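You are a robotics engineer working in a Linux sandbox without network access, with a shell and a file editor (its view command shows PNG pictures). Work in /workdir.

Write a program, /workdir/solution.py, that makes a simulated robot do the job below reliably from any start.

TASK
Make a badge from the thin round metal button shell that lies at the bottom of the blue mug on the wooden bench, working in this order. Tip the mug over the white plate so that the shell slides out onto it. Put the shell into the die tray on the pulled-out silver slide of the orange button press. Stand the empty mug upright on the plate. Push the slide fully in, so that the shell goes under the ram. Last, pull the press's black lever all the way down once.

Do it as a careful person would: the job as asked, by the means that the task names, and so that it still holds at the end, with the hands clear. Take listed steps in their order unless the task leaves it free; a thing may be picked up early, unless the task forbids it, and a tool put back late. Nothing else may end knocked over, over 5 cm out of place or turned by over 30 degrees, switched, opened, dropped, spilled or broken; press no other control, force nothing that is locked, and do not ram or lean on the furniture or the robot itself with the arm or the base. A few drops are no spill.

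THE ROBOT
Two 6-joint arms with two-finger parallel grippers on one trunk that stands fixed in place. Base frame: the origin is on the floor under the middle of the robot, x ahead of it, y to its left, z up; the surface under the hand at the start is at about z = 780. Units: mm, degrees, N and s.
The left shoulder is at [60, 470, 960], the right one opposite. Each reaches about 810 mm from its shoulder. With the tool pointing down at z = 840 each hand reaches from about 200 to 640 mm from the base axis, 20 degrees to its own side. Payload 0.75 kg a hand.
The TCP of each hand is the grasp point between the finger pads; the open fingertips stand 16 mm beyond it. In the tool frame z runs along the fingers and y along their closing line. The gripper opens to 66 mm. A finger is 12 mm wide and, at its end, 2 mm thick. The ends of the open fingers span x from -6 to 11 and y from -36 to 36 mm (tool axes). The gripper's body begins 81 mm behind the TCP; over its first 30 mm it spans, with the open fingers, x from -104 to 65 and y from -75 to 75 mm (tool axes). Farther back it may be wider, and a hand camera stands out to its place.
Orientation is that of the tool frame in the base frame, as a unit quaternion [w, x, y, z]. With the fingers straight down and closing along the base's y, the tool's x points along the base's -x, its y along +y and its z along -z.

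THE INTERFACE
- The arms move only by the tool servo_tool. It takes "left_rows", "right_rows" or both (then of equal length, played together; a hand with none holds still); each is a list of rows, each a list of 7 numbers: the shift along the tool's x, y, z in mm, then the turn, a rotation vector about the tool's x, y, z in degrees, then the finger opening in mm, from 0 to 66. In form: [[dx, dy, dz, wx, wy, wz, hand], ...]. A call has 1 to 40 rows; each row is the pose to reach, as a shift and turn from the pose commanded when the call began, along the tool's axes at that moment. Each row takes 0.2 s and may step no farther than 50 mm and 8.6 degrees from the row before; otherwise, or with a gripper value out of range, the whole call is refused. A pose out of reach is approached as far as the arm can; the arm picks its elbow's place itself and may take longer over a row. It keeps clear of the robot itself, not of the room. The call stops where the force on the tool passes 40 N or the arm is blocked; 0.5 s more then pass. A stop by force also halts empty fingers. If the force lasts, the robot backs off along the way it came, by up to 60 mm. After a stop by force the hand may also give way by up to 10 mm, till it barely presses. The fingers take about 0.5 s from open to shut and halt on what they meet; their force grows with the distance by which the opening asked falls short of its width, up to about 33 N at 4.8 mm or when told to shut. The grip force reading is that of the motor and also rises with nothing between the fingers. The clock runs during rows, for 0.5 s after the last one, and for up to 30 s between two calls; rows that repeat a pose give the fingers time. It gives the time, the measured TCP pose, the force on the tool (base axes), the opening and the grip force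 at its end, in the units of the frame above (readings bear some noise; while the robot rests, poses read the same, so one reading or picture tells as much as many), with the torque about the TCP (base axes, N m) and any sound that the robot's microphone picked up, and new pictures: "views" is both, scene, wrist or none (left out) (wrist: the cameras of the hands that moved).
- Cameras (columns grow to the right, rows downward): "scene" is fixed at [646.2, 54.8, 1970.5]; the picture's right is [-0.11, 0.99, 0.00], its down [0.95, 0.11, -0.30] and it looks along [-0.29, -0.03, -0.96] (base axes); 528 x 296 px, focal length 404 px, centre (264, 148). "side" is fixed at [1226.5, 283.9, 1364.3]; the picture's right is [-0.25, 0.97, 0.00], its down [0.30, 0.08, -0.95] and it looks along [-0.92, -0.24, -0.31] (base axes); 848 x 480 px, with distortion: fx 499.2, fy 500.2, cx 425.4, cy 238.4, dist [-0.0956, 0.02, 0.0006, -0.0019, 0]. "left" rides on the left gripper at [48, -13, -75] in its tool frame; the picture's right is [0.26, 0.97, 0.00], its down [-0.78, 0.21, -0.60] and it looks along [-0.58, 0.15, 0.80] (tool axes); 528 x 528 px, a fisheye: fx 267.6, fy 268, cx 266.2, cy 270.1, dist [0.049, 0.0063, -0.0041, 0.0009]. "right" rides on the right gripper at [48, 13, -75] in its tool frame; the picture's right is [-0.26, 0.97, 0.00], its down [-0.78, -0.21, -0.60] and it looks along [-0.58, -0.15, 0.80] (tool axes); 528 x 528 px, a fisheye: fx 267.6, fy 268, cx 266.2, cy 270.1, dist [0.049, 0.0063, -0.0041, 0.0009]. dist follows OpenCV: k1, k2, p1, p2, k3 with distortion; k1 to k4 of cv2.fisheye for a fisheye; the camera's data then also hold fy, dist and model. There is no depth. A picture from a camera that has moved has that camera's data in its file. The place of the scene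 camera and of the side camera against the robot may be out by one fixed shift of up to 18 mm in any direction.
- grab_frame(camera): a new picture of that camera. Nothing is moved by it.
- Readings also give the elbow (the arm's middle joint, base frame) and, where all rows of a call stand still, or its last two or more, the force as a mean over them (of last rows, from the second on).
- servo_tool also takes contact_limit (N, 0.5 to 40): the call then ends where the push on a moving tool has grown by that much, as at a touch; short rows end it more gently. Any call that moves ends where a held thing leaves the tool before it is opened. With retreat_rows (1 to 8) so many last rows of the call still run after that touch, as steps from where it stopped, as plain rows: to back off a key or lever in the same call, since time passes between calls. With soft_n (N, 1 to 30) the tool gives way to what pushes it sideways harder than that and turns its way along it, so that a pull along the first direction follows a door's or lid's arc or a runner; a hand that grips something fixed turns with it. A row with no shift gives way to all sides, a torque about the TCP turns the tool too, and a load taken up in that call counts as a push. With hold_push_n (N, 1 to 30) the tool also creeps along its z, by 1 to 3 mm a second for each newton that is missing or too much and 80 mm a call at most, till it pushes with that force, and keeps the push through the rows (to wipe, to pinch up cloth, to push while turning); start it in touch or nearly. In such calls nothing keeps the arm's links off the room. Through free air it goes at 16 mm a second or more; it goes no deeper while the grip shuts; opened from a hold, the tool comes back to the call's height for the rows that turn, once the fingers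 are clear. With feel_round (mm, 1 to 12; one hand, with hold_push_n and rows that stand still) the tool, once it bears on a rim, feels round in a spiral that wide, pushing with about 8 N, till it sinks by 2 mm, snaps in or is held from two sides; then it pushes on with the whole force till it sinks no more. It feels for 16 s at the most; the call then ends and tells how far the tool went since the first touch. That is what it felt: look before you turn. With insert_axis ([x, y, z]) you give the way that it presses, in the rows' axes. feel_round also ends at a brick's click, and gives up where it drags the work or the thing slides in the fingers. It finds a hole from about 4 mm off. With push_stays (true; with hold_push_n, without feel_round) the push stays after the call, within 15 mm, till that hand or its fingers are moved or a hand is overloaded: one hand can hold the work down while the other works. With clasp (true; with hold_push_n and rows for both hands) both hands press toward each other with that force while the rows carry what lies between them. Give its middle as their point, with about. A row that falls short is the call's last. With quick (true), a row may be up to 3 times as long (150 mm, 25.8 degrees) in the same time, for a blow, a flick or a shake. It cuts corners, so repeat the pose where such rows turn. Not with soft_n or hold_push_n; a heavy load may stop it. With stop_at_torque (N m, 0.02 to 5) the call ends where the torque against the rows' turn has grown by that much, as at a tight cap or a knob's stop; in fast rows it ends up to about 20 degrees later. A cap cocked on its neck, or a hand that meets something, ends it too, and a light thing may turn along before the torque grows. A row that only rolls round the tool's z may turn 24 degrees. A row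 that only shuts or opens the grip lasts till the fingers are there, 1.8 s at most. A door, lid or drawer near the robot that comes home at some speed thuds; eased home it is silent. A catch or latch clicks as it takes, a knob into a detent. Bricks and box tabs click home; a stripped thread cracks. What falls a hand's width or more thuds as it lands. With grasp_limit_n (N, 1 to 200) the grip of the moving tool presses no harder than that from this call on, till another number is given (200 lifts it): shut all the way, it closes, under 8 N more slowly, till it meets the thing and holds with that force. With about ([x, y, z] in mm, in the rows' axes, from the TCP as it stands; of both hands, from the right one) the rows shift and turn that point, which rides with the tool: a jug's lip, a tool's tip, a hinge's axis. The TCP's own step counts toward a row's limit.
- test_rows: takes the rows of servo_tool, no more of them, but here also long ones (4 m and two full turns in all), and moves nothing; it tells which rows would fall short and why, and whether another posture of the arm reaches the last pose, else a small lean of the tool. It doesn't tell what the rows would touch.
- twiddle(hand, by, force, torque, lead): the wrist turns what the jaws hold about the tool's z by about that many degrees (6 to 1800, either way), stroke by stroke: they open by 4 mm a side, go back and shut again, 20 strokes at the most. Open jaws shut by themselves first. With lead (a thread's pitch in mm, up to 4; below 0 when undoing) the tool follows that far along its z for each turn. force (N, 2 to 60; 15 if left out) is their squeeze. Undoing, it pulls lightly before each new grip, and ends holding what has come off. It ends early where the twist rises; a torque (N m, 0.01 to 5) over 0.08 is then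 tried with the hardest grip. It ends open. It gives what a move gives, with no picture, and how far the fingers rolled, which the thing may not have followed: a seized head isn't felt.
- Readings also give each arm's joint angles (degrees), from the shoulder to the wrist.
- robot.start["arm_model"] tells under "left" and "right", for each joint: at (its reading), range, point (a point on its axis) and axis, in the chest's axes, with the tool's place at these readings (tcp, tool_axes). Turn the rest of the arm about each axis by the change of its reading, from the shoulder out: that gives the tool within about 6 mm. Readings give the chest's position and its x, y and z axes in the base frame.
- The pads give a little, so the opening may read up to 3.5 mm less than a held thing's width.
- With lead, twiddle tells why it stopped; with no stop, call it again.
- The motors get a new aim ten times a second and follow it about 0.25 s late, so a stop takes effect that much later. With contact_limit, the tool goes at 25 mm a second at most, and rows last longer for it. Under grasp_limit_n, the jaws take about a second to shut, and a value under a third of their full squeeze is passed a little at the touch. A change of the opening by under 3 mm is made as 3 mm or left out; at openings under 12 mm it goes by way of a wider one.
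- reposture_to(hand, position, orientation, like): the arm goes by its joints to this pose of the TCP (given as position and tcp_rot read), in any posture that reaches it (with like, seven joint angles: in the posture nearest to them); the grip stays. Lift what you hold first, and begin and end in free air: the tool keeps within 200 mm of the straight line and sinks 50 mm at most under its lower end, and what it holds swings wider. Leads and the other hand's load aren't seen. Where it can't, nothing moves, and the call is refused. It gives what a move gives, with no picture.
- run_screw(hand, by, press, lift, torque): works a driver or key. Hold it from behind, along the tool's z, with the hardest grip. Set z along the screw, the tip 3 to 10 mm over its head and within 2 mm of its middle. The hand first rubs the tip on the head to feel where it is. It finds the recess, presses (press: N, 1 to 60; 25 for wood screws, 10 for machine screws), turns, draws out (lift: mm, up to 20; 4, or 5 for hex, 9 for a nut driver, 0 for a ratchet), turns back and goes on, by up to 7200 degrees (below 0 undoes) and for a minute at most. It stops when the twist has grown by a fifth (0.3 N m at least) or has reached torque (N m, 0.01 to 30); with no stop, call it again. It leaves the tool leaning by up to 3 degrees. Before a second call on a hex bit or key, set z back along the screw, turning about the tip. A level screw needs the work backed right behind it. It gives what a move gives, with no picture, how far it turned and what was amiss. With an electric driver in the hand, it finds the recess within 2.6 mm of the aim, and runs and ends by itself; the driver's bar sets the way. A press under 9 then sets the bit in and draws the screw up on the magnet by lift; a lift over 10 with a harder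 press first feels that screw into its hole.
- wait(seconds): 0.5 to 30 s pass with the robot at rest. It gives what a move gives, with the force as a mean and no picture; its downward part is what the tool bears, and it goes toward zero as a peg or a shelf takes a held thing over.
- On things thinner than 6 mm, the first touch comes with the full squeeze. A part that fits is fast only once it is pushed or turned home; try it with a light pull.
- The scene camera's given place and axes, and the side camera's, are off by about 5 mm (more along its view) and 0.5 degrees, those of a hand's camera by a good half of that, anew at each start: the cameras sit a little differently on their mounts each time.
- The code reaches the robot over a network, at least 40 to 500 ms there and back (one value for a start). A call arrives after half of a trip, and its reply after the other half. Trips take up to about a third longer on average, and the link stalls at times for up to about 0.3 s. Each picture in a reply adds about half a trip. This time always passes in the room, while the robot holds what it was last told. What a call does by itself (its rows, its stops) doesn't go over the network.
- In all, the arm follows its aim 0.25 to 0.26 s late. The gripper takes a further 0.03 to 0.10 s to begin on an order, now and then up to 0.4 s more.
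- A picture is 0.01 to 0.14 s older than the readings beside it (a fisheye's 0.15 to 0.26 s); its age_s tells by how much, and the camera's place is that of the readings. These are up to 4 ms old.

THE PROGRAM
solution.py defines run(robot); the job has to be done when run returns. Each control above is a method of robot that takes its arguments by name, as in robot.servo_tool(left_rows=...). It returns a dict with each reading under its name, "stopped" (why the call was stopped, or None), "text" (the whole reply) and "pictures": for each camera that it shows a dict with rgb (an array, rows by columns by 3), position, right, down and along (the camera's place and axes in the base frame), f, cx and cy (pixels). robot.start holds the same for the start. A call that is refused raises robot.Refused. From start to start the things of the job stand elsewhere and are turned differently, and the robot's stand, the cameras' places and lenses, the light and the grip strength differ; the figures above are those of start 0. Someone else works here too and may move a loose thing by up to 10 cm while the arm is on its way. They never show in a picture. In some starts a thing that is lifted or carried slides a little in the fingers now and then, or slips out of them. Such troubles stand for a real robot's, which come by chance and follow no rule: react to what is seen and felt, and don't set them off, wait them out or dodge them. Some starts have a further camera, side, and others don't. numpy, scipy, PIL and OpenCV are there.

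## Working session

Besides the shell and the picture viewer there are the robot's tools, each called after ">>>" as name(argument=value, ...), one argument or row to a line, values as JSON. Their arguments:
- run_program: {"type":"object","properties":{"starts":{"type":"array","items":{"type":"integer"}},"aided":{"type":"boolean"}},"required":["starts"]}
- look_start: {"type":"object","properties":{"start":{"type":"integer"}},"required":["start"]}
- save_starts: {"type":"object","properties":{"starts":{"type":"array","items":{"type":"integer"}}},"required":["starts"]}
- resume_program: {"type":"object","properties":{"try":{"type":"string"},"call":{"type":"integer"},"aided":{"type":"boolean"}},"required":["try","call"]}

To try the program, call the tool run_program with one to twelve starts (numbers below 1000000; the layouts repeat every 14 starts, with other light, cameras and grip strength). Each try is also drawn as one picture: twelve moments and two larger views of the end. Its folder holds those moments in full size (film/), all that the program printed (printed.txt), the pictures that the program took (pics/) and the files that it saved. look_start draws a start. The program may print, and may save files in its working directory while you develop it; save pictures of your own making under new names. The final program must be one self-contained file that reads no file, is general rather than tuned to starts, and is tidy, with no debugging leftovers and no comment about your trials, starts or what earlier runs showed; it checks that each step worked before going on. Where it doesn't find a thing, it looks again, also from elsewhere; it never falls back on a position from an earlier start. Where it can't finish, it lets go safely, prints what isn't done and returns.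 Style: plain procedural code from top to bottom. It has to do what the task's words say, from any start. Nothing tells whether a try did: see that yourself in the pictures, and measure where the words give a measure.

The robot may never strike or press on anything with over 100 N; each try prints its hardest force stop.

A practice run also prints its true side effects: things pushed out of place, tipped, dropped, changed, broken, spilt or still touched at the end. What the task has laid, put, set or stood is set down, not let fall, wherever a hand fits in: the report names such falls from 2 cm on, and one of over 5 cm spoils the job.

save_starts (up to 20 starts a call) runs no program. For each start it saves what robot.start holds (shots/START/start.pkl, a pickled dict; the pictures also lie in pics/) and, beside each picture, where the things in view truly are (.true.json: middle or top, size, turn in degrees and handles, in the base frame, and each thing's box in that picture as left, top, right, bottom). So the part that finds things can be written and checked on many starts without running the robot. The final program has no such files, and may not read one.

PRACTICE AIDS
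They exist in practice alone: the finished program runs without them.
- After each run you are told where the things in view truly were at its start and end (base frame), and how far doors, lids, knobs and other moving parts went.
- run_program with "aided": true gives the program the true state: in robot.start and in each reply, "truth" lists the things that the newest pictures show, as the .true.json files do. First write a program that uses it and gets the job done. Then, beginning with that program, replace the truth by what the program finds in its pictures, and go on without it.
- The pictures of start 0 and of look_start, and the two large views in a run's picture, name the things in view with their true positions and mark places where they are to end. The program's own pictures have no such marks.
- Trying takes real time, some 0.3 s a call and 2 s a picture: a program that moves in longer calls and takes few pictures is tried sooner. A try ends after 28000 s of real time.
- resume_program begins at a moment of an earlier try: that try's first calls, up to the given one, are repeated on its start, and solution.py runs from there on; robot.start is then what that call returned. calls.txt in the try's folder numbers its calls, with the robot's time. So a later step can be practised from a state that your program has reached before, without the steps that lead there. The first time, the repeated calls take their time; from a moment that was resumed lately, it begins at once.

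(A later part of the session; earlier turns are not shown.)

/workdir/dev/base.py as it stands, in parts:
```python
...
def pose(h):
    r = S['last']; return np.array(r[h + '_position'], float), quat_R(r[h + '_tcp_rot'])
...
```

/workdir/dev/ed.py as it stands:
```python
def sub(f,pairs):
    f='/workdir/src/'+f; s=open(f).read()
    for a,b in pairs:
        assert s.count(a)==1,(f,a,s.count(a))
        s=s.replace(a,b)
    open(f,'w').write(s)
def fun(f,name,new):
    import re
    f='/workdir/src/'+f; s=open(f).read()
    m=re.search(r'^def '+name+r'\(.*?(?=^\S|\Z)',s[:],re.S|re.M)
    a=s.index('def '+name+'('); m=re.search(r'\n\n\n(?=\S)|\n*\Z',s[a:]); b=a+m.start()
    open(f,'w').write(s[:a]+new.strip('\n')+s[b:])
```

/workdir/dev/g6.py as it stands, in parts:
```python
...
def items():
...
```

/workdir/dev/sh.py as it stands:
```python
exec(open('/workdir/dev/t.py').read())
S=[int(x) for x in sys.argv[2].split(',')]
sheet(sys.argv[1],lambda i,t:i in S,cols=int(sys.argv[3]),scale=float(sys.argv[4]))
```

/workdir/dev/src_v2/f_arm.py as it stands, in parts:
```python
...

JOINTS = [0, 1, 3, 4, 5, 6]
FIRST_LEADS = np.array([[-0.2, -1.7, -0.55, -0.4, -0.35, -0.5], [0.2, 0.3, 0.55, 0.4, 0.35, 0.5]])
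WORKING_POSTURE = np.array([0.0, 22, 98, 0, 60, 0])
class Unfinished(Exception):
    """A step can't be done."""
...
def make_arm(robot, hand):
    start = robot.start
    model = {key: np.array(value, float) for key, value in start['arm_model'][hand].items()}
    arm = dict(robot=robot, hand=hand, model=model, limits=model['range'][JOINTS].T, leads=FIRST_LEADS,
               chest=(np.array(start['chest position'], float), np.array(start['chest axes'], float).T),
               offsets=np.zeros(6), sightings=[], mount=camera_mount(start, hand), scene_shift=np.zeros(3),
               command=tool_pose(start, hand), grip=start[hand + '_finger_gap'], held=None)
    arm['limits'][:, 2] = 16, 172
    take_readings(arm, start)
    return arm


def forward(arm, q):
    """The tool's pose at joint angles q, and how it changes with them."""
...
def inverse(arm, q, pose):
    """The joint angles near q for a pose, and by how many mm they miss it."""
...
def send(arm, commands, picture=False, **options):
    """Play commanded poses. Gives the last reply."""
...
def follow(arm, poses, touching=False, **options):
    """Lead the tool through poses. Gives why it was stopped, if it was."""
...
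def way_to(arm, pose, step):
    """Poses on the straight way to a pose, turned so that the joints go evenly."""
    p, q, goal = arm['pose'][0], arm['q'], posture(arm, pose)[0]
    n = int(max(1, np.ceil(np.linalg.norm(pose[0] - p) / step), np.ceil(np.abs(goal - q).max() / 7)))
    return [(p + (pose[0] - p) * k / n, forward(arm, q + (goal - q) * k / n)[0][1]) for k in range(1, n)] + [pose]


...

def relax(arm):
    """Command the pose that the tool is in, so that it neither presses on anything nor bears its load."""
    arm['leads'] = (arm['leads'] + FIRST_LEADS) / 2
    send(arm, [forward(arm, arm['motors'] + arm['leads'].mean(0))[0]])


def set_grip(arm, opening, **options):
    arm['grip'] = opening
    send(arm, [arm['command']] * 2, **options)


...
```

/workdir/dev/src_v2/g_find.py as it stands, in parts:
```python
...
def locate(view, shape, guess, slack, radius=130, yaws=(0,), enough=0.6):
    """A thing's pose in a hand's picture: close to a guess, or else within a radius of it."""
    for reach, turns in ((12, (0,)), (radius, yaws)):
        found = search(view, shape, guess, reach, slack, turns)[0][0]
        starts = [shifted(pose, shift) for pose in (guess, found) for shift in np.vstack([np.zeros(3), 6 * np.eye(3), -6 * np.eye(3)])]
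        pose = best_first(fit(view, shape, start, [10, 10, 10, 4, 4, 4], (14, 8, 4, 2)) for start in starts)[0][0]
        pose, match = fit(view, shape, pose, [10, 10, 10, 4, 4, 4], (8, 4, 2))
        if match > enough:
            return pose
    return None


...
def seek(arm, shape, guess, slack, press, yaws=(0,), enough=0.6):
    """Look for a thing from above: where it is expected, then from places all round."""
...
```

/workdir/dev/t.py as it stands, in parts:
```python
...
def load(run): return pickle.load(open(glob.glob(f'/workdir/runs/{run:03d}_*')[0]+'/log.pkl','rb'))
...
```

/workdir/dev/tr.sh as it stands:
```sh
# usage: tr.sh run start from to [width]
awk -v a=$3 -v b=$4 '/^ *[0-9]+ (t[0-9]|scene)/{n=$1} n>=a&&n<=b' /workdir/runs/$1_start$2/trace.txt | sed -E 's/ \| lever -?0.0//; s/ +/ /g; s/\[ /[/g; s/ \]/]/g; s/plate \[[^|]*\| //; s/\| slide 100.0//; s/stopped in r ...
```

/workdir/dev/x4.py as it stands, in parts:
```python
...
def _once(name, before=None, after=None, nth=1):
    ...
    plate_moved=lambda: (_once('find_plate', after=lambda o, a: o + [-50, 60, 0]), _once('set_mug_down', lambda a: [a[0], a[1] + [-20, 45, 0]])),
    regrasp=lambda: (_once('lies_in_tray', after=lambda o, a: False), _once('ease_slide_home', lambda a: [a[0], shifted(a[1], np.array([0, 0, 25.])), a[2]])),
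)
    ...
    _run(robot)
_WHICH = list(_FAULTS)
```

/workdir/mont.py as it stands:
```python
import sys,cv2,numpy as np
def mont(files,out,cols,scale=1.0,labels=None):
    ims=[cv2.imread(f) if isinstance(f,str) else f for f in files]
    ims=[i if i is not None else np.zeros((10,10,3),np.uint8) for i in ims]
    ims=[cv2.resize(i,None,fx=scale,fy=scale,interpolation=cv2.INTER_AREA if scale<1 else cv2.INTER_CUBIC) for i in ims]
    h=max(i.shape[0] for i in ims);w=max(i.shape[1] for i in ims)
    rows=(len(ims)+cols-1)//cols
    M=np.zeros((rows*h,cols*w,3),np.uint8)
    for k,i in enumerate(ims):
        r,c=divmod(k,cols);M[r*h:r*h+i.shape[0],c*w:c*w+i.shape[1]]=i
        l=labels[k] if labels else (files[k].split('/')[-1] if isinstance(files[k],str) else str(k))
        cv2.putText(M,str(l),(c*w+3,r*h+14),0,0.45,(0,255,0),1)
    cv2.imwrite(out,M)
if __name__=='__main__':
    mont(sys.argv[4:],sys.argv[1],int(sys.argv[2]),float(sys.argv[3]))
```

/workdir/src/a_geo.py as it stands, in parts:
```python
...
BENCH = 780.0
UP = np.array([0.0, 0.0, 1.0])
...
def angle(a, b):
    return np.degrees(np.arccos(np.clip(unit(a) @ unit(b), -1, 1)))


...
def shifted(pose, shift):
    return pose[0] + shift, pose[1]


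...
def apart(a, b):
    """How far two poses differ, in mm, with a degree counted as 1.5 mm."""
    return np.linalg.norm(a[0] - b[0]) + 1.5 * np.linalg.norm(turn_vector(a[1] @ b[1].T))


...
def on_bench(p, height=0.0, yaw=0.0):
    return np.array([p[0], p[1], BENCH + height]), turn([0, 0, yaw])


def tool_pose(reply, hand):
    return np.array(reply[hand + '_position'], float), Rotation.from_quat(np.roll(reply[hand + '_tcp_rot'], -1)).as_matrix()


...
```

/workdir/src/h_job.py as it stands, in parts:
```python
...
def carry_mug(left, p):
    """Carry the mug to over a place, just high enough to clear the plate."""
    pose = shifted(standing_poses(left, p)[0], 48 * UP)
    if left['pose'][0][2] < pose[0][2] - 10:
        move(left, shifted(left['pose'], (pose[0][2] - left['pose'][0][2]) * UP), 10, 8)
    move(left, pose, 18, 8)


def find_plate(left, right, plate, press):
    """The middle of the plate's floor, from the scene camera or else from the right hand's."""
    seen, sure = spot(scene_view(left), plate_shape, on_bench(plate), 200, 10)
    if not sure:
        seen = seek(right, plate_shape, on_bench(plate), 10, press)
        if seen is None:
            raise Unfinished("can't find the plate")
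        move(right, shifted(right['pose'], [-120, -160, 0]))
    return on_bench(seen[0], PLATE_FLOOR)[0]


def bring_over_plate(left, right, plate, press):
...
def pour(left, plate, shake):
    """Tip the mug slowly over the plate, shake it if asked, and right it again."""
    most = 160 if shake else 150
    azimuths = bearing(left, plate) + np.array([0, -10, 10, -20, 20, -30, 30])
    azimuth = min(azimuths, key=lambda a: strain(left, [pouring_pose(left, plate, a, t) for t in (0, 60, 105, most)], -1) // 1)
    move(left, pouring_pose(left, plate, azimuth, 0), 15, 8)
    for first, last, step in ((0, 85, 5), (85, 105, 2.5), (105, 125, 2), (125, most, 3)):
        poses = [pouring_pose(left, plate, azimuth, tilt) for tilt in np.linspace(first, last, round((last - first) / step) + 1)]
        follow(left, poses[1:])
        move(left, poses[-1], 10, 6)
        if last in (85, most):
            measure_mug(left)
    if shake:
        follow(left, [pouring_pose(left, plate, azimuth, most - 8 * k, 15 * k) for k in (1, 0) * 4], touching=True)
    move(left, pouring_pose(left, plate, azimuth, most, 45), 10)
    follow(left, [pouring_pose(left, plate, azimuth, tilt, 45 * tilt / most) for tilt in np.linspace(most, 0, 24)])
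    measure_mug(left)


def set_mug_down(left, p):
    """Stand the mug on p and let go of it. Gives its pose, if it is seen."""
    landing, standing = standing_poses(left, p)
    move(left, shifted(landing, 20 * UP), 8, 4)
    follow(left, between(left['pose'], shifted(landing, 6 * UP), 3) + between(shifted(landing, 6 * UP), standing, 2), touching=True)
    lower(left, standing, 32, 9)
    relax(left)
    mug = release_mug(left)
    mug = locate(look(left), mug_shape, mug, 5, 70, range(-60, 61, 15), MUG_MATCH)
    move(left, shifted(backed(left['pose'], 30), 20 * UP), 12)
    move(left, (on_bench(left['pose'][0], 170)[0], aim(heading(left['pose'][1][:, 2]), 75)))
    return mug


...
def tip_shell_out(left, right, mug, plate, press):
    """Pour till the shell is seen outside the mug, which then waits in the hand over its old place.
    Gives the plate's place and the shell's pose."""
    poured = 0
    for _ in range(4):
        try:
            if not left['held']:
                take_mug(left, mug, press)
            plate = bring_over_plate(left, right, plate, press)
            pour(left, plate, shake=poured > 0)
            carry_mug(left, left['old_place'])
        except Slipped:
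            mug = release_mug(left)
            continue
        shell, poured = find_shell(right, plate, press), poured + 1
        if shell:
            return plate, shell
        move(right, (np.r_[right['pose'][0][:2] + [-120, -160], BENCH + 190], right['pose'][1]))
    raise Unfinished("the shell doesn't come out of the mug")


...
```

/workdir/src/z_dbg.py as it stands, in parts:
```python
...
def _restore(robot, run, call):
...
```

View /workdir/runs/019_start10/film.png

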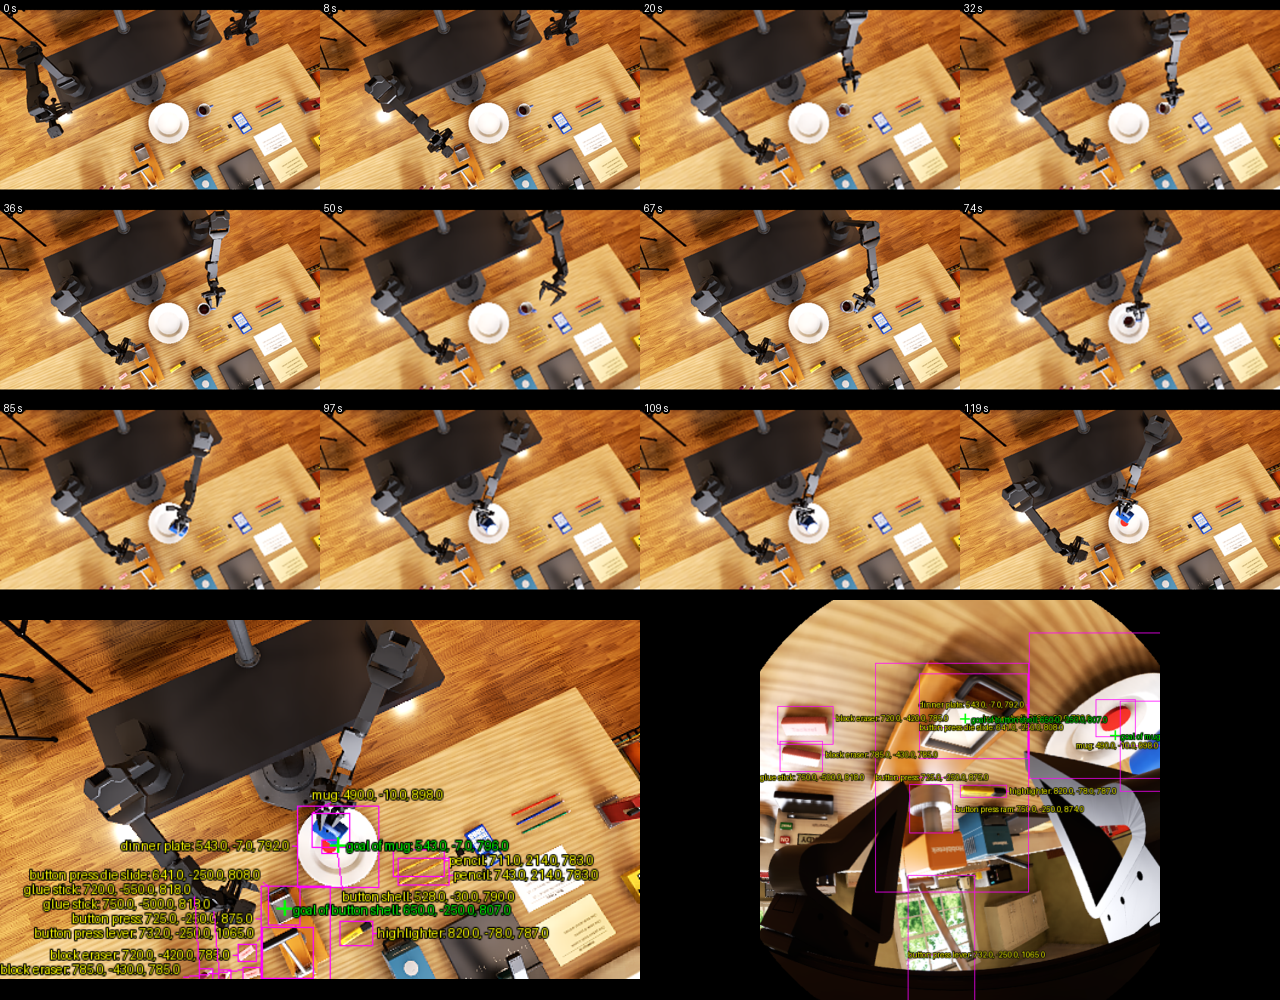

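```bash
cd /workdir && python - <<'E'
import pickle,glob,numpy as np
L=pickle.load(open('runs/019_start10/log2.pkl','rb'))
for w,r,c in L:
    if c.get('n') in (61,63): print(c['n'],w,r['stopped'],'\n', r['text'].split('\n')[-1])
# all stops in all runs
for f in sorted(glob.glob('runs/01[2-9]*/log2.pkl')):
    L=pickle.load(open(f,'rb'))
    out=[]
    for w,r,c in L[1:]:
        if r.get('stopped') and 'ease_slide' not in w: out.append(f"{c['n']}:{w}")
    big=max(((np.linalg.norm(r[c['hand']+'_contact_force']),w,c['n']) for w,r,c in L[1:] if c.get('hand') in('left',) ),default=None)
    bigr=max(((np.linalg.norm(r[c['hand']+'_contact_force']),w,c['n']) for w,r,c in L[1:] if c.get('hand') in('right',) and 'ease' not in w and 'pull' not in w),default=None)
    print(f.split('/')[1],out[:3],big and (round(big[0]),big[1]),bigr and (round(bigr[0]),bigr[1]))
E
```

```text
61 pour/move stopped in row 4 (left hand): the force on the tool passed its limit at 40 N (the readings are from after the stop); the commanded pose is now the measured one 
 stopped in row 4 (left hand): the force on the tool passed its limit at 40 N (the readings are from after the stop); the commanded pose is now the measured one
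63 pour/move stopped in row 5 (left hand): the force on the tool passed its limit at 40 N (the readings are from after the stop); the commanded pose is now the measured one 
 stopped in row 5 (left hand): the force on the tool passed its limit at 40 N (the readings are from after the stop); the commanded pose is now the measured one
012_start10 ['97:travel/move', '151:travel/move', '210:lay_shell/move'] (25, 'pour/move') (35, 'lay_shell/move')
012_start12 ['91:push_slide', '92:push_slide'] (23, 'pour/move') (30, 'take_shell/move')
012_start4 [] (36, 'travel/move') (25, 'take_shell/move')
012_start7 ['94:push_slide', '95:push_slide'] (22, 'pour/move') (26, 'travel/move')
012_start8 ['101:lay_shell/move', '120:seek/move', '135:take_shell/lower'] (22, 'take_mug/move') (30, 'take_shell/move')
012_start9 ['90:push_slide', '91:push_slide'] (23, 'pour/move') (19, 'travel/move')
013_start4 ['120:_resume/push_slide', '121:_resume/push_slide', '132:_resume/push_slide'] (20, 'set_mug_down/release_mug') (26, 'push_slide/move')
014_start10 [] (27, 'pour/move') (27, 'push_slide/move')
014_start101 [] (21, 'pour/move') (22, 'travel/move')
014_start202 [] (23, 'pour/move') (21, 'take_shell/lower')
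014_start303 [] (39, 'travel/move') (17, 'let_go/move')
014_start4 [] (21, 'set_mug_down/move') (25, 'push_slide/move')
014_start8 [] (23, 'pour/move') (17, 'push_slide/move')
017_start1 [] (22, 'pour/move') (23, 'push_slide/move')
017_start11 [] (24, 'pour/move') (24, 'travel/move')
017_start1212 [] (25, 'pour/move') (17, 'lay_shell/lower')
017_start13 [] (20, 'take_mug/move') (22, 'travel/move')
017_start1919 [] (20, 'pour/move') (22, 'take_shell/move')
017_start2 [] (24, 'carry_mug/move') (20, 'push_slide/move')
017_start2020 [] (23, 'pour/move') (25, 'push_slide/move')
017_start3007 [] (23, 'pour/move') (23, 'travel/move')
017_start3015 [] (21, 'pour/move') (17, 'lay_shell/move')
017_start303 [] (22, 'pour/move') (20, 'take_shell/lower')
017_start5 [] (24, 'pour/move') (18, 'take_shell/set_grip')
017_start606 [] (21, 'pour/move') (25, 'push_slide/move')
018_start40001 [] (24, 'pour/move') (22, 'push_slide/move')
018_start40002 [] (21, 'pour/move') (25, 'push_slide/move')
018_start40003 [] (22, 'pour/move') (18, 'take_shell/move')
018_start40004 ['75:take_shell/move'] (24, 'carry_mug/move') (19, 'push_slide/move')
018_start40005 [] (21, 'pour/move') (28, 'travel/move')
018_start40006 [] (21, 'carry_mug/move') (17, 'push_slide/move')
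018_start40007 [] (22, 'pour/move') (20, 'take_shell/look')
018_start40008 [] (26, 'pour/move') (26, 'push_slide/move')
018_start40009 [] (22, 'pour/move') (24, 'travel/move')
018_start40010 [] (26, 'pour/move') (30, 'travel/move')
018_start40011 [] (20, 'pour/move') (22, 'take_shell/move')
018_start40012 [] (22, 'pour/move') (19, 'push_slide/move')
019_start0 [] (21, 'take_mug/move') (20, 'push_slide/move')
019_start1 [] (23, 'pour/move') (30, 'take_shell/move')
019_start10 ['61:pour/move', '63:pour/move', '65:let_go/move'] (32, 'pour/move') (20, 'let_go/move')
019_start2 [] (24, 'pour/move') (20, 'lay_shell/move')
019_start4 [] (22, 'take_mug/move') (25, 'push_slide/move')
019_start5 [] (23, 'pour/move') (19, 'lay_shell/lower')
019_start7 [] (20, 'set_mug_down/lower') (29, 'travel/move')
019_start8 ['63:take_shell/move', '66:take_shell/move', '87:let_go/move'] (24, 'pour/move') (20, 'let_go/move')
```

```bash
cd /workdir && sed -n 1,25p dev/t.py | cut -c1-200; cat > dev/p1.py <<'E'
exec(open('/workdir/dev/t.py').read())
import glob,pickle
def load(run):
    L=pickle.load(open(f'/workdir/runs/{run}/log2.pkl','rb'))
    class F: pass
    f=F(); f.start=dict(L[0][1]); 
    arms={}
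    for h in('left','right'):
        s=f.start; model={k:np.array(v,float) for k,v in s['arm_model'][h].items()}
        arms[h]=dict(hand=h,model=model,limits=model['range'][JOINTS].T.copy(),chest=(np.array(s['chest position'],float),np.array(s['chest axes'],float).T),offsets=np.zeros(6))
    return L,arms
def jac(arm,q):
    J=forward(arm,q)[1].copy(); J[:3]=np.degrees(J[:3])/1000; J[3:]/=3; return J
if __name__=='__main__':
  np.set_printoptions(precision=2,suppress=True,linewidth=200)
  for run in ['019_start10','014_start10','018_start40001','018_start40008','018_start40010','017_start13']:
    L,arms=load(run)
    for h in ('left','right'):
        T=[]
        for w,r,c in L[1:]:
            if c.get('hand')==h and not c['held'] and 'move' in w and not r['stopped']:
                q=np.array(r[h+'_joint angles'])[JOINTS]; T.append(jac(arms[h],q).T@np.r_[r[h+'_contact_force'],r[h+'_moment']])
        T=np.array(T); print(run,h,len(T),'lo',np.percentile(T,5,axis=0),'hi',np.percentile(T,95,axis=0))
  L,arms=load('019_start10')
  for w,r,c in L[1:]:
    if c.get('hand')=='left' and 45<=c['n']<=69:
        h='left';q=np.array(r[h+'_joint angles'])[JOINTS]; print(c['n'],q,jac(arms[h],q).T@np.r_[r[h+'_contact_force'],r[h+'_moment']],r[h+'_contact_force'])
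E
python dev/p1.py
```

```text
import sys,glob,json,pickle,time; sys.path.insert(0,'/workdir')
for f in sorted(glob.glob('/workdir/src/[a-y]_*.py')): exec(open(f).read())
from mont import mont
np.set_printoptions(linewidth=200,suppress=True,precision=2)
def load(run): return pickle.load(open(glob.glob(f'/workdir/runs/{run:03d}_*')[0]+'/log.pkl','rb'))
def start(s): return pickle.load(open(f'/workdir/shots/{s}/start.pkl','rb'))
def true(s): return {t['name']:t for f in glob.glob(f'/workdir/shots/{s}/pics/*.true.json') for t in json.load(open(f))['things']}
def big(v,k=2): return cv2.resize(np.ascontiguousarray(v['rgb'][...,::-1]),None,fx=k,fy=k,interpolation=cv2.INTER_CUBIC)
def dots(im,uv,col=(0,255,0),k=2,r=1):
    for u,v in uv:
        if np.isfinite(u+v) and abs(u)<3000 and abs(v)<3000: cv2.circle(im,(int(round((u+.5)*k-.5)),int(round((v+.5)*k-.5))),r,col,-1)
def overlay(v,shape,pose,k=2,im=None,r=1):
    im=big(v,k) if im is None else im
    p,R=compose(invert(v['eye']),pose);P,T,K=shape(-R.T@p);uv,n=outline_pixels(v,P@R.T+p,T@R.T)
    off,size=find_edges(v,K,uv,n,3);seen=in_sight(v,uv);ok=(size>.05)&(abs(off)<1.5)
    dots(im,uv[seen&ok],(0,255,0),k,r);dots(im,uv[seen&~ok],(255,0,255),k,r);dots(im,uv[~seen],(128,128,128),k,r)
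    return im
def around(im,v,P,h,k=2):
    u,w=(to_pixels(v,(np.array(P)-v['eye'][0])@v['eye'][1])*k).astype(int)
    im=cv2.copyMakeBorder(im,h,h,h,h,0);u=np.clip(u,0,im.shape[1]-2*h);w=np.clip(w,0,im.shape[0]-2*h);return im[w:w+2*h,u:u+2*h]
def rundir(run): return glob.glob(f'/workdir/runs/{run:03d}_*')[0]
def load2(run):
    L=pickle.load(open(rundir(run)+'/log2.pkl','rb'))
    for _,r,_ in L:
        for k,p in r.get('pictures',{}).items(): p['rgb']=np.ascontiguousarray(cv2.imdecode(p['rgb'],1)[...,::-1])
019_start10 left 14 lo [-0.92 -3.28 -2.94 -1.1  -2.27 -0.09] hi [2.04 6.48 5.   0.9  2.56 0.08]
019_start10 right 3 lo [-0.68 -2.94 -4.25 -0.05 -3.12 -0.08] hi [-0.02  1.44  4.7   0.51  3.39  0.06]
014_start10 left 11 lo [-0.55 -2.46 -2.26 -0.75 -0.78 -0.09] hi [2.24 5.61 4.28 0.49 2.8  0.09]
014_start10 right 23 lo [-1.39 -3.81 -5.06 -0.46 -3.91 -0.1 ] hi [1.44 3.02 5.53 0.5  3.86 0.08]
018_start40001 left 9 lo [-0.56 -2.05 -2.6  -0.77 -0.87 -0.07] hi [2.09 4.12 4.83 0.36 2.84 0.1 ]
018_start40001 right 21 lo [-1.4  -3.77 -4.65 -0.58 -3.44 -0.07] hi [1.05 2.81 5.59 0.62 3.66 0.06]
018_start40008 left 12 lo [-0.4  -2.42 -2.54 -0.79 -0.78 -0.05] hi [2.52 4.54 3.95 0.19 3.04 0.1 ]
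018_start40008 right 22 lo [-1.92 -3.84 -4.93 -0.43 -3.83 -0.07] hi [1.24 1.97 5.69 0.45 3.83 0.09]
018_start40010 left 9 lo [-0.58 -2.46 -2.24 -0.63 -0.82 -0.09] hi [1.56 4.39 3.96 0.14 2.64 0.06]
018_start40010 right 28 lo [-1.98 -3.66 -4.73 -0.48 -3.7  -0.08] hi [1.59 4.07 5.57 0.51 4.   0.08]
017_start13 left 9 lo [-0.08 -2.36 -2.79 -0.73 -0.98 -0.05] hi [ 2.11  3.43  2.27 -0.02  1.86  0.13]
017_start13 right 23 lo [-1.39 -3.24 -4.11 -0.66 -3.19 -0.11] hi [1.57 3.68 4.41 0.86 3.11 0.1 ]
45 [  3.4  34.   95.2 -93.3 -46.6  73.2] [-0.88  6.61  2.41 -1.08  2.04 -0.22] [6.4, -0.5, -13.0]
46 [ 48.3  41.5  83.5  82.5 -31.3 -55.7] [-2.55 -0.27  4.14  0.7  -2.2  -0.27] [-13.1, 15.3, 2.8]
47 [ 48.2  41.5  83.3  81.4 -30.6 -54.7] [-0.19  8.43  5.53  0.91  0.53 -0.25] [-1.2, 0.9, -13.0]
48 [ 48.2  41.4  83.3  81.4 -30.6 -54.7] [ 0.52  8.03  5.12  0.81  0.74 -0.24] [-1.4, -0.3, -12.5]
50 [ 37.2  46.3  81.  -20.4 -25.9  26.7] [ 1.26 -0.17  3.55 -0.53 -0.02 -0.18] [-16.7, 11.6, 1.5]
51 [ 38.2  44.9  70.1 -31.1 -14.9 -45.5] [ 0.17 -2.08 -1.98  0.02 -0.39 -0.08] [3.0, -3.1, 3.3]
52 [ 38.4  45.3  70.1 -31.8 -14.6 -45.2] [-1.38 -1.65  2.78 -0.02  0.13  0.06] [-16.5, 16.9, 1.9]
53 [ 38.4  45.3  70.  -31.8 -14.6 -45.2] [-1.28 -0.73  3.23 -0.04  0.32  0.08] [-15.9, 16.2, 0.6]
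54 [ 42.5  47.7  69.  -11.1 -15.  -85.5] [ 0.01 -1.81 -1.91  0.08 -0.64  0.06] [3.4, -3.1, 2.4]
55 [ 42.6  47.7  69.5 -10.6 -15.  -86.5] [-0.6   7.85  0.16  0.07  1.26  0.02] [22.2, -19.9, -11.4]
56 [  46.6   48.3   71.     5.1  -17.4 -119.9] [-0.97 -1.66 -1.46  0.12 -0.38  0.07] [3.1, -1.2, 2.5]
57 [  46.9   48.4   71.1    6.8  -17.8 -122. ] [-0.86 -2.53 -2.26  0.12 -0.58  0.1 ] [4.2, -2.5, 3.8]
58 [  51.    48.9   74.2   15.8  -21.9 -154. ] [-1.22 -1.77 -1.82  0.16 -0.39  0.14] [4.6, -2.5, 2.6]
59 [  51.2   49.1   73.8   17.4  -22.  -156. ] [-1.07 -1.06  3.22  0.37 -0.17  0.12] [-14.3, 18.9, 2.6]
60 [  51.2   49.1   73.8   17.4  -22.  -156. ] [ 0.02 -0.74  3.32  0.27  0.04  0.13] [-15.0, 17.4, 2.2]
61 [  51.4   48.5   75.4   20.   -20.3 -158.1] [-0.01 -0.22  1.12  0.23  0.42  0.2 ] [-4.0, 4.9, 1.4]
62 [  51.4   48.5   75.3   19.9  -20.4 -158.1] [0.36 0.37 1.42 0.25 0.6  0.25] [-4.2, 4.3, 0.5]
63 [  51.5   47.2   75.4   21.   -20.4 -159. ] [-0.13  0.52  0.84  0.07  0.07  0.03] [-2.0, 2.6, -0.8]
64 [  51.5   47.2   75.4   21.   -20.4 -159. ] [-0.05  0.35  0.6   0.12  0.04  0.11] [-1.6, 2.0, -0.6]
65 [  51.5   46.    74.9   26.1  -17.1 -164.7] [-0.22 -0.51 -1.06  0.17  0.    0.23] [3.4, -3.3, 0.9]
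66 [  51.5   46.1   74.9   26.1  -17.2 -164.7] [-0.45 -0.25 -0.81  0.22  0.04  0.25] [3.3, -2.7, 0.5]
67 [  51.5   44.6   75.3   27.5  -17.1 -166.2] [0.25 0.82 1.51 0.17 0.16 0.13] [-4.4, 4.4, -1.5]
68 [  51.5   44.6   75.3   27.5  -17.1 -166.2] [ 0.58 -0.18  0.07  0.22 -0.11  0.27] [-1.9, 0.6, -0.1]
69 [  51.5   44.6   75.3   24.7  -18.1 -163.2] [0.21 1.01 0.37 0.22 0.53 0.24] [1.3, -1.8, -1.0]
```

```bash
cd /workdir && cat > dev/p2.py <<'E'
__name__='x'; exec(open('/workdir/dev/p1.py').read())
np.set_printoptions(precision=1,suppress=True,linewidth=200)
import collections,re
texts=collections.Counter(); rows=[]
for f in sorted(glob.glob('runs/01[2-9]*/log2.pkl')):
    run=f.split('/')[1]; L,arms=load(run); prev={}
    for w,r,c in L[1:]:
        h=c.get('hand')
        if h not in arms: continue
        if r['stopped']: texts[(re.sub(r'\d+','N',r['stopped'])[30:260],w.split('/')[-1])]+=1
        q=np.array(r[h+'_joint angles'])[JOINTS]
        if h in prev and not r['stopped'] and 'move' in w:
            d=q-prev[h]
            if d[1]<-.5 and d[2]>.5: rows.append((q[2],np.linalg.norm(r[h+'_contact_force']),bool(c['held']) and h=='left',q[4],run,c['n'],w))
        prev[h]=q
for k,v in texts.items(): print(v,k)
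for load_ in (True,False):
    for lo in range(40,150,10):
        x=[r for r in rows if r[2]==load_ and lo<=r[0]<lo+10]
        if x: m=max(x,key=lambda r:r[1]); print(load_,lo,len(x),'med %.0f max %.0f'%(np.median([r[1] for r in x]),m[1]),m[3:])
E
python dev/p2.py; python dev/sh.py 19_8 62 1 1
```

```text
7 (' the held thing left the tool; the commanded pose is now the measured one', 'move')
1 (' the force on the tool passed its limit at N N (the readings are from after the stop); the commanded pose is now the measured one', 'set_grip')
5 (' the force on the tool passed its limit at N N (the readings are from after the stop); the commanded pose is now the measured one', 'lower')
1 (' the force on the tool passed its limit at N N (the readings are from after the stop); the commanded pose is now the measured one', 'push_slide')
9 (" the force on the tool changed by as much as was asked; the commanded pose now lies on the row's line, as far along as the tool got", 'push_slide')
25 (' the force on the tool passed its limit at N N (the readings are from after the stop); the commanded pose is now the measured one', 'ease_slide_home')
4 ('the force on the tool passed its limit at N N (the readings are from after the stop); the commanded pose is now the measured one', 'move')
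4 (' the force on the tool passed its limit at N N (the readings are from after the stop); the commanded pose is now the measured one', 'move')
True 70 2 med 26 max 26 (np.float64(-19.6), '018_start40008', 40, 'pour/move')
True 80 3 med 24 max 27 (np.float64(-20.1), '014_start10', 38, 'pour/move')
True 90 12 med 23 max 24 (np.float64(-23.4), '019_start8', 38, 'pour/move')
True 100 15 med 21 max 23 (np.float64(-30.7), '017_start2020', 42, 'pour/move')
True 110 14 med 20 max 23 (np.float64(-29.6), '014_start10', 18, 'take_mug/move')
True 120 23 med 19 max 21 (np.float64(-33.2), '018_start40009', 17, 'take_mug/move')
True 130 27 med 20 max 22 (np.float64(-37.6), '019_start8', 17, 'take_mug/move')
True 140 2 med 20 max 20 (np.float64(-37.0), '017_start13', 17, 'take_mug/move')
False 40 2 med 28 max 34 (np.float64(52.2), '014_start303', 36, 'let_go/move')
False 50 10 med 30 max 36 (np.float64(46.0), '012_start4', 116, 'travel/move')
False 60 10 med 25 max 30 (np.float64(31.7), '012_start12', 54, 'take_shell/move')
False 70 35 med 24 max 27 (np.float64(36.7), '014_start10', 100, 'push_slide/move')
False 80 66 med 21 max 23 (np.float64(32.3), '017_start1', 102, 'push_slide/move')
False 90 105 med 18 max 25 (np.float64(-25.8), '019_start10', 71, 'let_go/move')
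False 100 103 med 17 max 21 (np.float64(26.2), '017_start3007', 67, 'lay_shell/move')
False 110 107 med 16 max 19 (np.float64(-38.4), '018_start40006', 84, 'set_mug_down/move')
False 120 49 med 16 max 20 (np.float64(-64.6), '012_start4', 95, 'set_mug_down/move')
False 130 27 med 16 max 17 (np.float64(-52.1), '019_start8', 80, 'release_mug/move')
False 140 28 med 15 max 18 (np.float64(-64.3), '012_start8', 207, 'set_mug_down/move')
```

```bash
cd /workdir && python - <<'E'
exec(open('dev/ed.py').read())
fun('f_arm.py','move','''
def inch(arm, pose):
    """Go a short way toward a pose with the shoulder and the elbow taking turns, first the one that lifts the hand:
    in a stretched arm, the friction of both together reads like a collision. Tells whether it got there."""
    goal = inverse(arm, arm['q'], way_to(arm, pose, 30)[0])[0]
    for resting in ((ELBOW, SHOULDER) if goal[SHOULDER] < arm['q'][SHOULDER] else (SHOULDER, ELBOW)):
        relax(arm)
        end = np.where(np.arange(6) == resting, arm['q'], goal)
        if follow(arm, [forward(arm, q)[0] for q in np.linspace(arm['q'], end, 9)[1:]]):
            return False
    return True


def move(arm, pose, step=30.0, within=12.0):
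    """Go straight to a pose through free air, till the readings are within so many mm of it."""
    stops = 0
    for _ in range(4):
        if follow(arm, way_to(arm, pose, step)):
            set_grip(arm, arm['grip'])
            stops += 1
            if not (inch(arm, pose) if arm['q'][ELBOW] < 90 else stops < 2):
                raise Unfinished(f"something is in the {arm['hand']} arm's way")
        if apart(arm['pose'], pose) < within:
            return
        step = min(step, 15)
    if apart(arm['pose'], pose) > within + 20:
        raise Unfinished(f"the {arm['hand']} arm can't get to where it has to")
''')
fun('f_arm.py','relax','''
def relax(arm):
    """Command the pose that the tool is in, so that no joint strains either way."""
    send(arm, [forward(arm, arm['motors'] + arm['leads'].mean(0))[0]])
''')
sub('f_arm.py',[("JOINTS = [0, 1, 3, 4, 5, 6]\n","JOINTS, SHOULDER, ELBOW = [0, 1, 3, 4, 5, 6], 1, 2\n"),("arm['limits'][:, 2] = 16, 172","arm['limits'][:, ELBOW] = 16, 172")])
sub('h_job.py',[("    relax(left)\n","    left['leads'] = (left['leads'] + FIRST_LEADS) / 2\n    relax(left)\n")])
E
cat > dev/x5.py <<'E'
def _resume(robot):
    left, right, fits = _restore(robot, '019_start10', 60)
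    left['leads'] = np.array([[-0.2, -2.6, -0.9, -0.4, -0.35, -0.5], [0.2, -0.2, 0.4, 0.4, 0.35, 0.5]])
    move(left, shifted(left['pose'], 45 * UP), 10)
    move(left, shifted(left['pose'], [-40, 50, 0]), 18)
    move(left, shifted(left['pose'], [40, -50, 0]), 18)
    move(left, shifted(left['pose'], [-120, 150, 0]), 18)
E
sh mk.sh x dev/x5.py
```

```text
1303 solution.py
```

>>> resume_program(
  try="019_start10",
  call=60,
  aided=true,
)

```text
start 10: the program ran to its end; ended at 116 s after 11 calls; force stops 1, the hardest at 40 N; side effects: mug tipped; mug is still touched; picture: runs/020_start10/film.png
truly, at the start (base frame, mm): mug middle [570.0, 248.0, 827.0], turned 90.0 degrees; dinner plate middle [543.0, -7.0, 792.0], turned -97.0 degrees; button shell middle [570.0, 230.0, 790.0], turned 90.0 degrees; button press die slide inside top [650.0, -250.0, 807.0], turned -90.0 degrees; button press die slide middle [641.0, -250.0, 808.0], slid to 100.0 (shut 0.0, open 100.0); button press lever middle [732.0, -250.0, 1065.0], turned to -0.0 degrees (shut 0.0, open 48.0)
truly, at the end (base frame, mm): mug middle [435.0, 122.0, 920.0], turned -128.0 degrees; dinner plate middle [543.0, -7.0, 792.0], turned -97.0 degrees; button shell middle [528.0, -30.0, 790.0], turned -140.0 degrees; button press die slide inside top [650.0, -250.0, 807.0], turned -90.0 degrees; button press die slide middle [641.0, -250.0, 808.0], slid to 100.0 (shut 0.0, open 100.0); button press lever middle [732.0, -250.0, 1065.0], turned to -0.0 degrees (shut 0.0, open 48.0); button press ram middle [750.0, -250.0, 874.0], slid to 0.0 (shut 0.0, open 35.0); button press middle [725.0, -250.0, 875.0], turned -90.0 degrees; block eraser middle [720.0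, -420.0, 785.0], turned 100.0 degrees; block eraser middle [785.0, -430.0, 785.0], turned 82.0 degrees; glue stick middle [750.0, -500.0, 818.0], turned 90.0 degrees; glue stick middle [720.0, -550.0, 818.0], turned 90.0 degrees; highlighter middle [820.0, -78.0, 787.0], turned 96.0 degrees; pencil middle [711.0, 214.0, 783.0], turned -52.0 degrees; pencil middle [743.0, 214.0, 783.0], turned 89.0 degrees; crayon box middle [730.0, -660.0, 828.0], turned -94.0 degrees
truly, parts that move: button press die slide slides from 0 (shut) to 100 (open) mm: 100 at the start, 100 to 100 on the way, 100 at the end; button press lever turns from 0 (shut) to 48 (open) degrees: -0 at the start, -0 to -0 on the way, -0 at the end; button press ram slides from 0 (shut) to 35 (open) mm: 0 at the start, 0 to 0 on the way, 0 at the end; label printer power button slides from 0 (shut) to 3 (open) mm: -0 at the start, -0 to -0 on the way, -0 at the end
```

View /workdir/m.png

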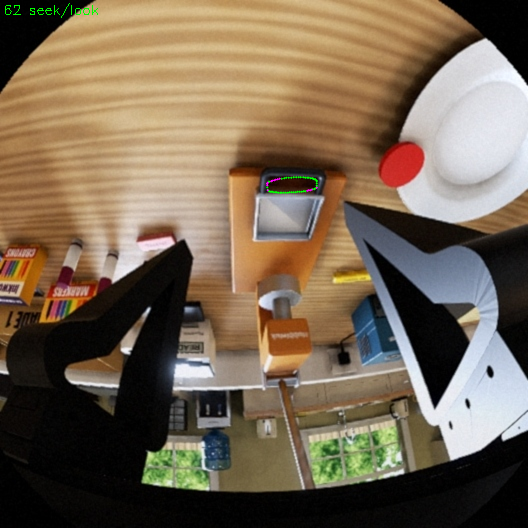

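```bash
cd /workdir && sh dev/tr.sh 020 10 60 80 170; echo; sh dev/tr.sh 019 5 54 140 150 | grep -v "TRUE" | grep -E "FAULT|fit|STOP|stopped|INTRAY|heard" | head -70
```

```text
 61 t101 l _resume/move [521 -71 925] err [-1.3 0.6 -17.8] 2d g7.8 F[1 -1 -12] q[51 46 73 25 -14 -164] 
 62 t102 l _resume/move [520 -72 938] err [-2.4 0.2 -4.9] 1d g7.8 F[18 -21 -11] q[51 45 74 22 -15 -162] 
 63 t103 l _resume/move [481 -22 941] err [0.9 -0.5 2.9] 0d g7.8 F[14 -18 -11] q[51 34 94 14 -25 -153] 
 64 t105 l _resume/move [520 -71 932] err [-0.9 1.4 -9.2] 0d g7.8 F[-16 17 1] q[51 45 74 20 -16 -160] 
 65 t106 l _resume/move [501 -49 891] err [101.5 -128.1 -40.8] 4d g7.8 F[-10 14 -1] q[51 44 83 19 -20 -157] STOP3 passed its limit a 
 66 t107 l move/set_grip [502 -49 892] g7.8 F[-11 13 -1] q[51 44 83 19 -20 -158] 
 67 t108 l inch/relax [503 -50 894] g7.8 F[0 0 -12] q[51 44 82 19 -20 -159] 
 68 t110 l move/inch [507 -55 977] err [0.3 -0.6 19.3] 1d g7.8 F[3 -3 -12] q[52 39 82 18 -23 -156] 
 69 t111 l inch/relax [509 -57 982] g7.8 F[-4 5 -10] q[52 39 81 18 -23 -158] 
 70 t114 l move/inch [491 -35 923] err [2.5 -3.4 8.1] 2d g7.8 F[10 -14 -8] q[52 39 89 17 -24 -156] 
 71 t116 l _resume/move [400 81 936] err [0.4 1.5 4.2] 0d g7.8 F[10 -14 -13] q[51 18 126 8 -41 -147] 

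 fit shell s1.00 m0.99 [406.7 -32. 790.6] n[1. 0.] yaw -8
 fit press s0.70 m0.74 [547.6 -245.8 807.2] n[-0. -0.] yaw 0
 FAULT at lay_shell
 fit shell s0.59 m0.99 [524.8 -265.2 822.6] n[-4. 1.] yaw -2
 fit shell_face s1.00 m0.94 [527.1 -266.1 821.2] n[0. -1.] yaw -1
 fit shell s1.00 m0.90 [533.6 -259.8 875.2] n[-0. -0.] yaw -1
 fit press s0.58 m0.63 [550.7 -250.6 807.5] n[0. -0.] yaw -0
 fit shell s1.00 m0.93 [551.1 -248.7 834.7] n[-0. -1.] yaw 1
 fit press s0.62 m0.50 [548.4 -249.4 807.7] n[-0. -1.] yaw 1
 fit press s0.62 m0.50 [548.4 -249.4 807.7] n[-0. -1.] yaw 1
 fit press s0.61 m0.89 [550.2 -250.7 808.] n[1. -0.] yaw 0
 fit shell s1.00 m0.85 [551.4 -250.5 835.8] n[1. 0.] yaw 3
 fit press s0.66 m0.49 [551.4 -249.2 808.1] n[-1. -1.] yaw 1
 fit press s0.66 m0.49 [551.4 -249.2 808.1] n[-1. -1.] yaw 1
 fit press s0.70 m0.86 [550.8 -250. 807.6] n[2. 0.] yaw 1
 fit shell s0.99 m0.91 [552.8 -248.2 835.9] n[2. -0.] yaw 7
 fit press s0.55 m0.46 [555.8 -248.6 808.6] n[-2. -1.] yaw 1
 fit press s0.55 m0.46 [555.8 -248.6 808.6] n[-2. -1.] yaw 1
 fit press s0.67 m0.79 [554.8 -249.8 806.8] n[2. 1.] yaw 1
 fit shell s1.00 m0.93 [553.7 -249.5 833.6] n[3. 1.] yaw 8
 fit press s0.49 m0.56 [564.9 -247.8 803.] n[4. -2.] yaw 1
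 fit press s0.30 m0.57 [567.3 -249.6 804.9] n[-1. 2.] yaw -0
 fit shell_face s1.00 m1.00 [563.6 -251.7 809.4] n[0. 0.] yaw 0
 INTRAY [0.1 -0.5 5.4] tilt 2.0
 fit plate s1.00 m0.98 [429.6 -11.8 780.7] n[0. -0.] yaw 0
 fit mug s0.00 m0.62 [446.5 -11.6 834.9] n[13. -6.] yaw 73 tcp [70. -3. 50.] up [-55. -11. -11.]
 fit plate s0.89 m0.89 [429.7 -12. 780.6] n[0. -0.] yaw -0
 FAULT at set_mug_down
```

```bash
cd /workdir && python - <<'E'
exec(open('dev/ed.py').read())
sub('g_find.py',[("        if match > enough:\n","        if match > enough and angle(pose[1][:, 2], guess[1][:, 2]) < 25:\n")])
sub('f_arm.py',[("command=tool_pose(start, hand), grip","rest=tool_pose(start, hand), command=tool_pose(start, hand), grip")])
sub('h_job.py',[
("        move(right, (np.r_[right['pose'][0][:2] + [-120, -160], BENCH + 190], right['pose'][1]))\n","        move(right, right['rest'])\n"),
("""    if not sure:
        seen = seek(right, plate_shape, on_bench(plate), 10, press)
        if seen is None:
            raise Unfinished("can't find the plate")
        move(right, shifted(right['pose'], [-120, -160, 0]))
""","""    if not sure:
        if left['held']:
            carry_mug(left, left['old_place'])
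        seen = seek(right, plate_shape, on_bench(plate), 10, press)
        move(right, right['rest'])
        if seen is None:
            raise Unfinished("can't find the plate")
"""),
("tilt, 45 * tilt / most)","tilt, 25 + 20 * tilt / most)"),
])
s=open('dev/x4.py').read()
s=s.replace("    regrasp=","    plate_unseen=lambda: (_once('spot', after=lambda o, a: (o[0], False), nth=6), _once('find_press', lambda a: [a[0], None, *a[2:]], nth=6)),\n    regrasp=")
s=s.replace("_WHICH = list(_FAULTS)","_WHICH = ['no_pour', 'shell_bench', 'mug_drop', 'plate_unseen']")
open('dev/x4.py','w').write(s)
E
rm -rf dev/claims; mkdir dev/claims; chmod 777 dev/claims; sh mk.sh x dev/x4.py; for s in 0 1 2 4 5; do echo == $s; sh dev/tr.sh 019 $s 0 300 150 | grep -E "FAULT|STOP|stopped|heard|out of reach" | cut -c1-140; done
```

```text
1339 solution.py
== 0
FAULT plate_moved
 FAULT at find_plate
 FAULT at set_mug_down
134 t240 r push_slide/ease_slide_home [576 -247 820] err [0.9 -0.1 -0.1] 1d g0.0 F[-13 -8 3] q[28 36 89 -27 30 -41] ['heard: thud']
137 t245 r push_slide/ease_slide_home [576 -247 819] err [-7.9 -0.7 -1.2] 1d g0.0 F[-3 -1 6] q[28 37 88 -27 32 -42] STOP6 passed its limit 
== 1
FAULT mug_late
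 FAULT at come_up_to_mug
 FAULT at lay_shell
== 2
FAULT regrasp
 FAULT at lies_in_tray
 FAULT at ease_slide_home
130 t253 r new/ease_slide_home [640 -300 838] err [-7.8 -1. -4.9] 2d g0.0 F[-10 -3 1] q[20 42 74 -17 39 -57] STOP6 passed its limit 
151 t298 r new/ease_slide_home [626 -295 814] err [-7.4 2.7 -0.8] 2d g0.0 F[-2 0 2] q[21 42 79 -18 34 -56] STOP8 passed its limit 
== 4
FAULT mug_moved
 FAULT at come_up_to_mug
 FAULT at take_shell
106 t200 r push_slide/ease_slide_home [627 -195 815] err [-6.1 4. -2.9] 1d g0.0 F[-6 -4 2] q[30 50 63 -21 43 -47] STOP7 passed its limit 
== 5
FAULT shell_press
 FAULT at lay_shell
 FAULT at set_mug_down
154 t353 r push_slide/ease_slide_home [568 -246 818] err [-15.1 1. -1.5] 2d g0.0 F[1 1 5] q[29 36 89 -27 33 -41] STOP10 passed its limit 
170 t389 r push_slide/ease_slide_home [568 -246 816] err [-6.8 0.7 -0.2] 2d g0.0 F[-2 0 5] q[29 36 89 -27 32 -41] STOP7 passed its limit 
```

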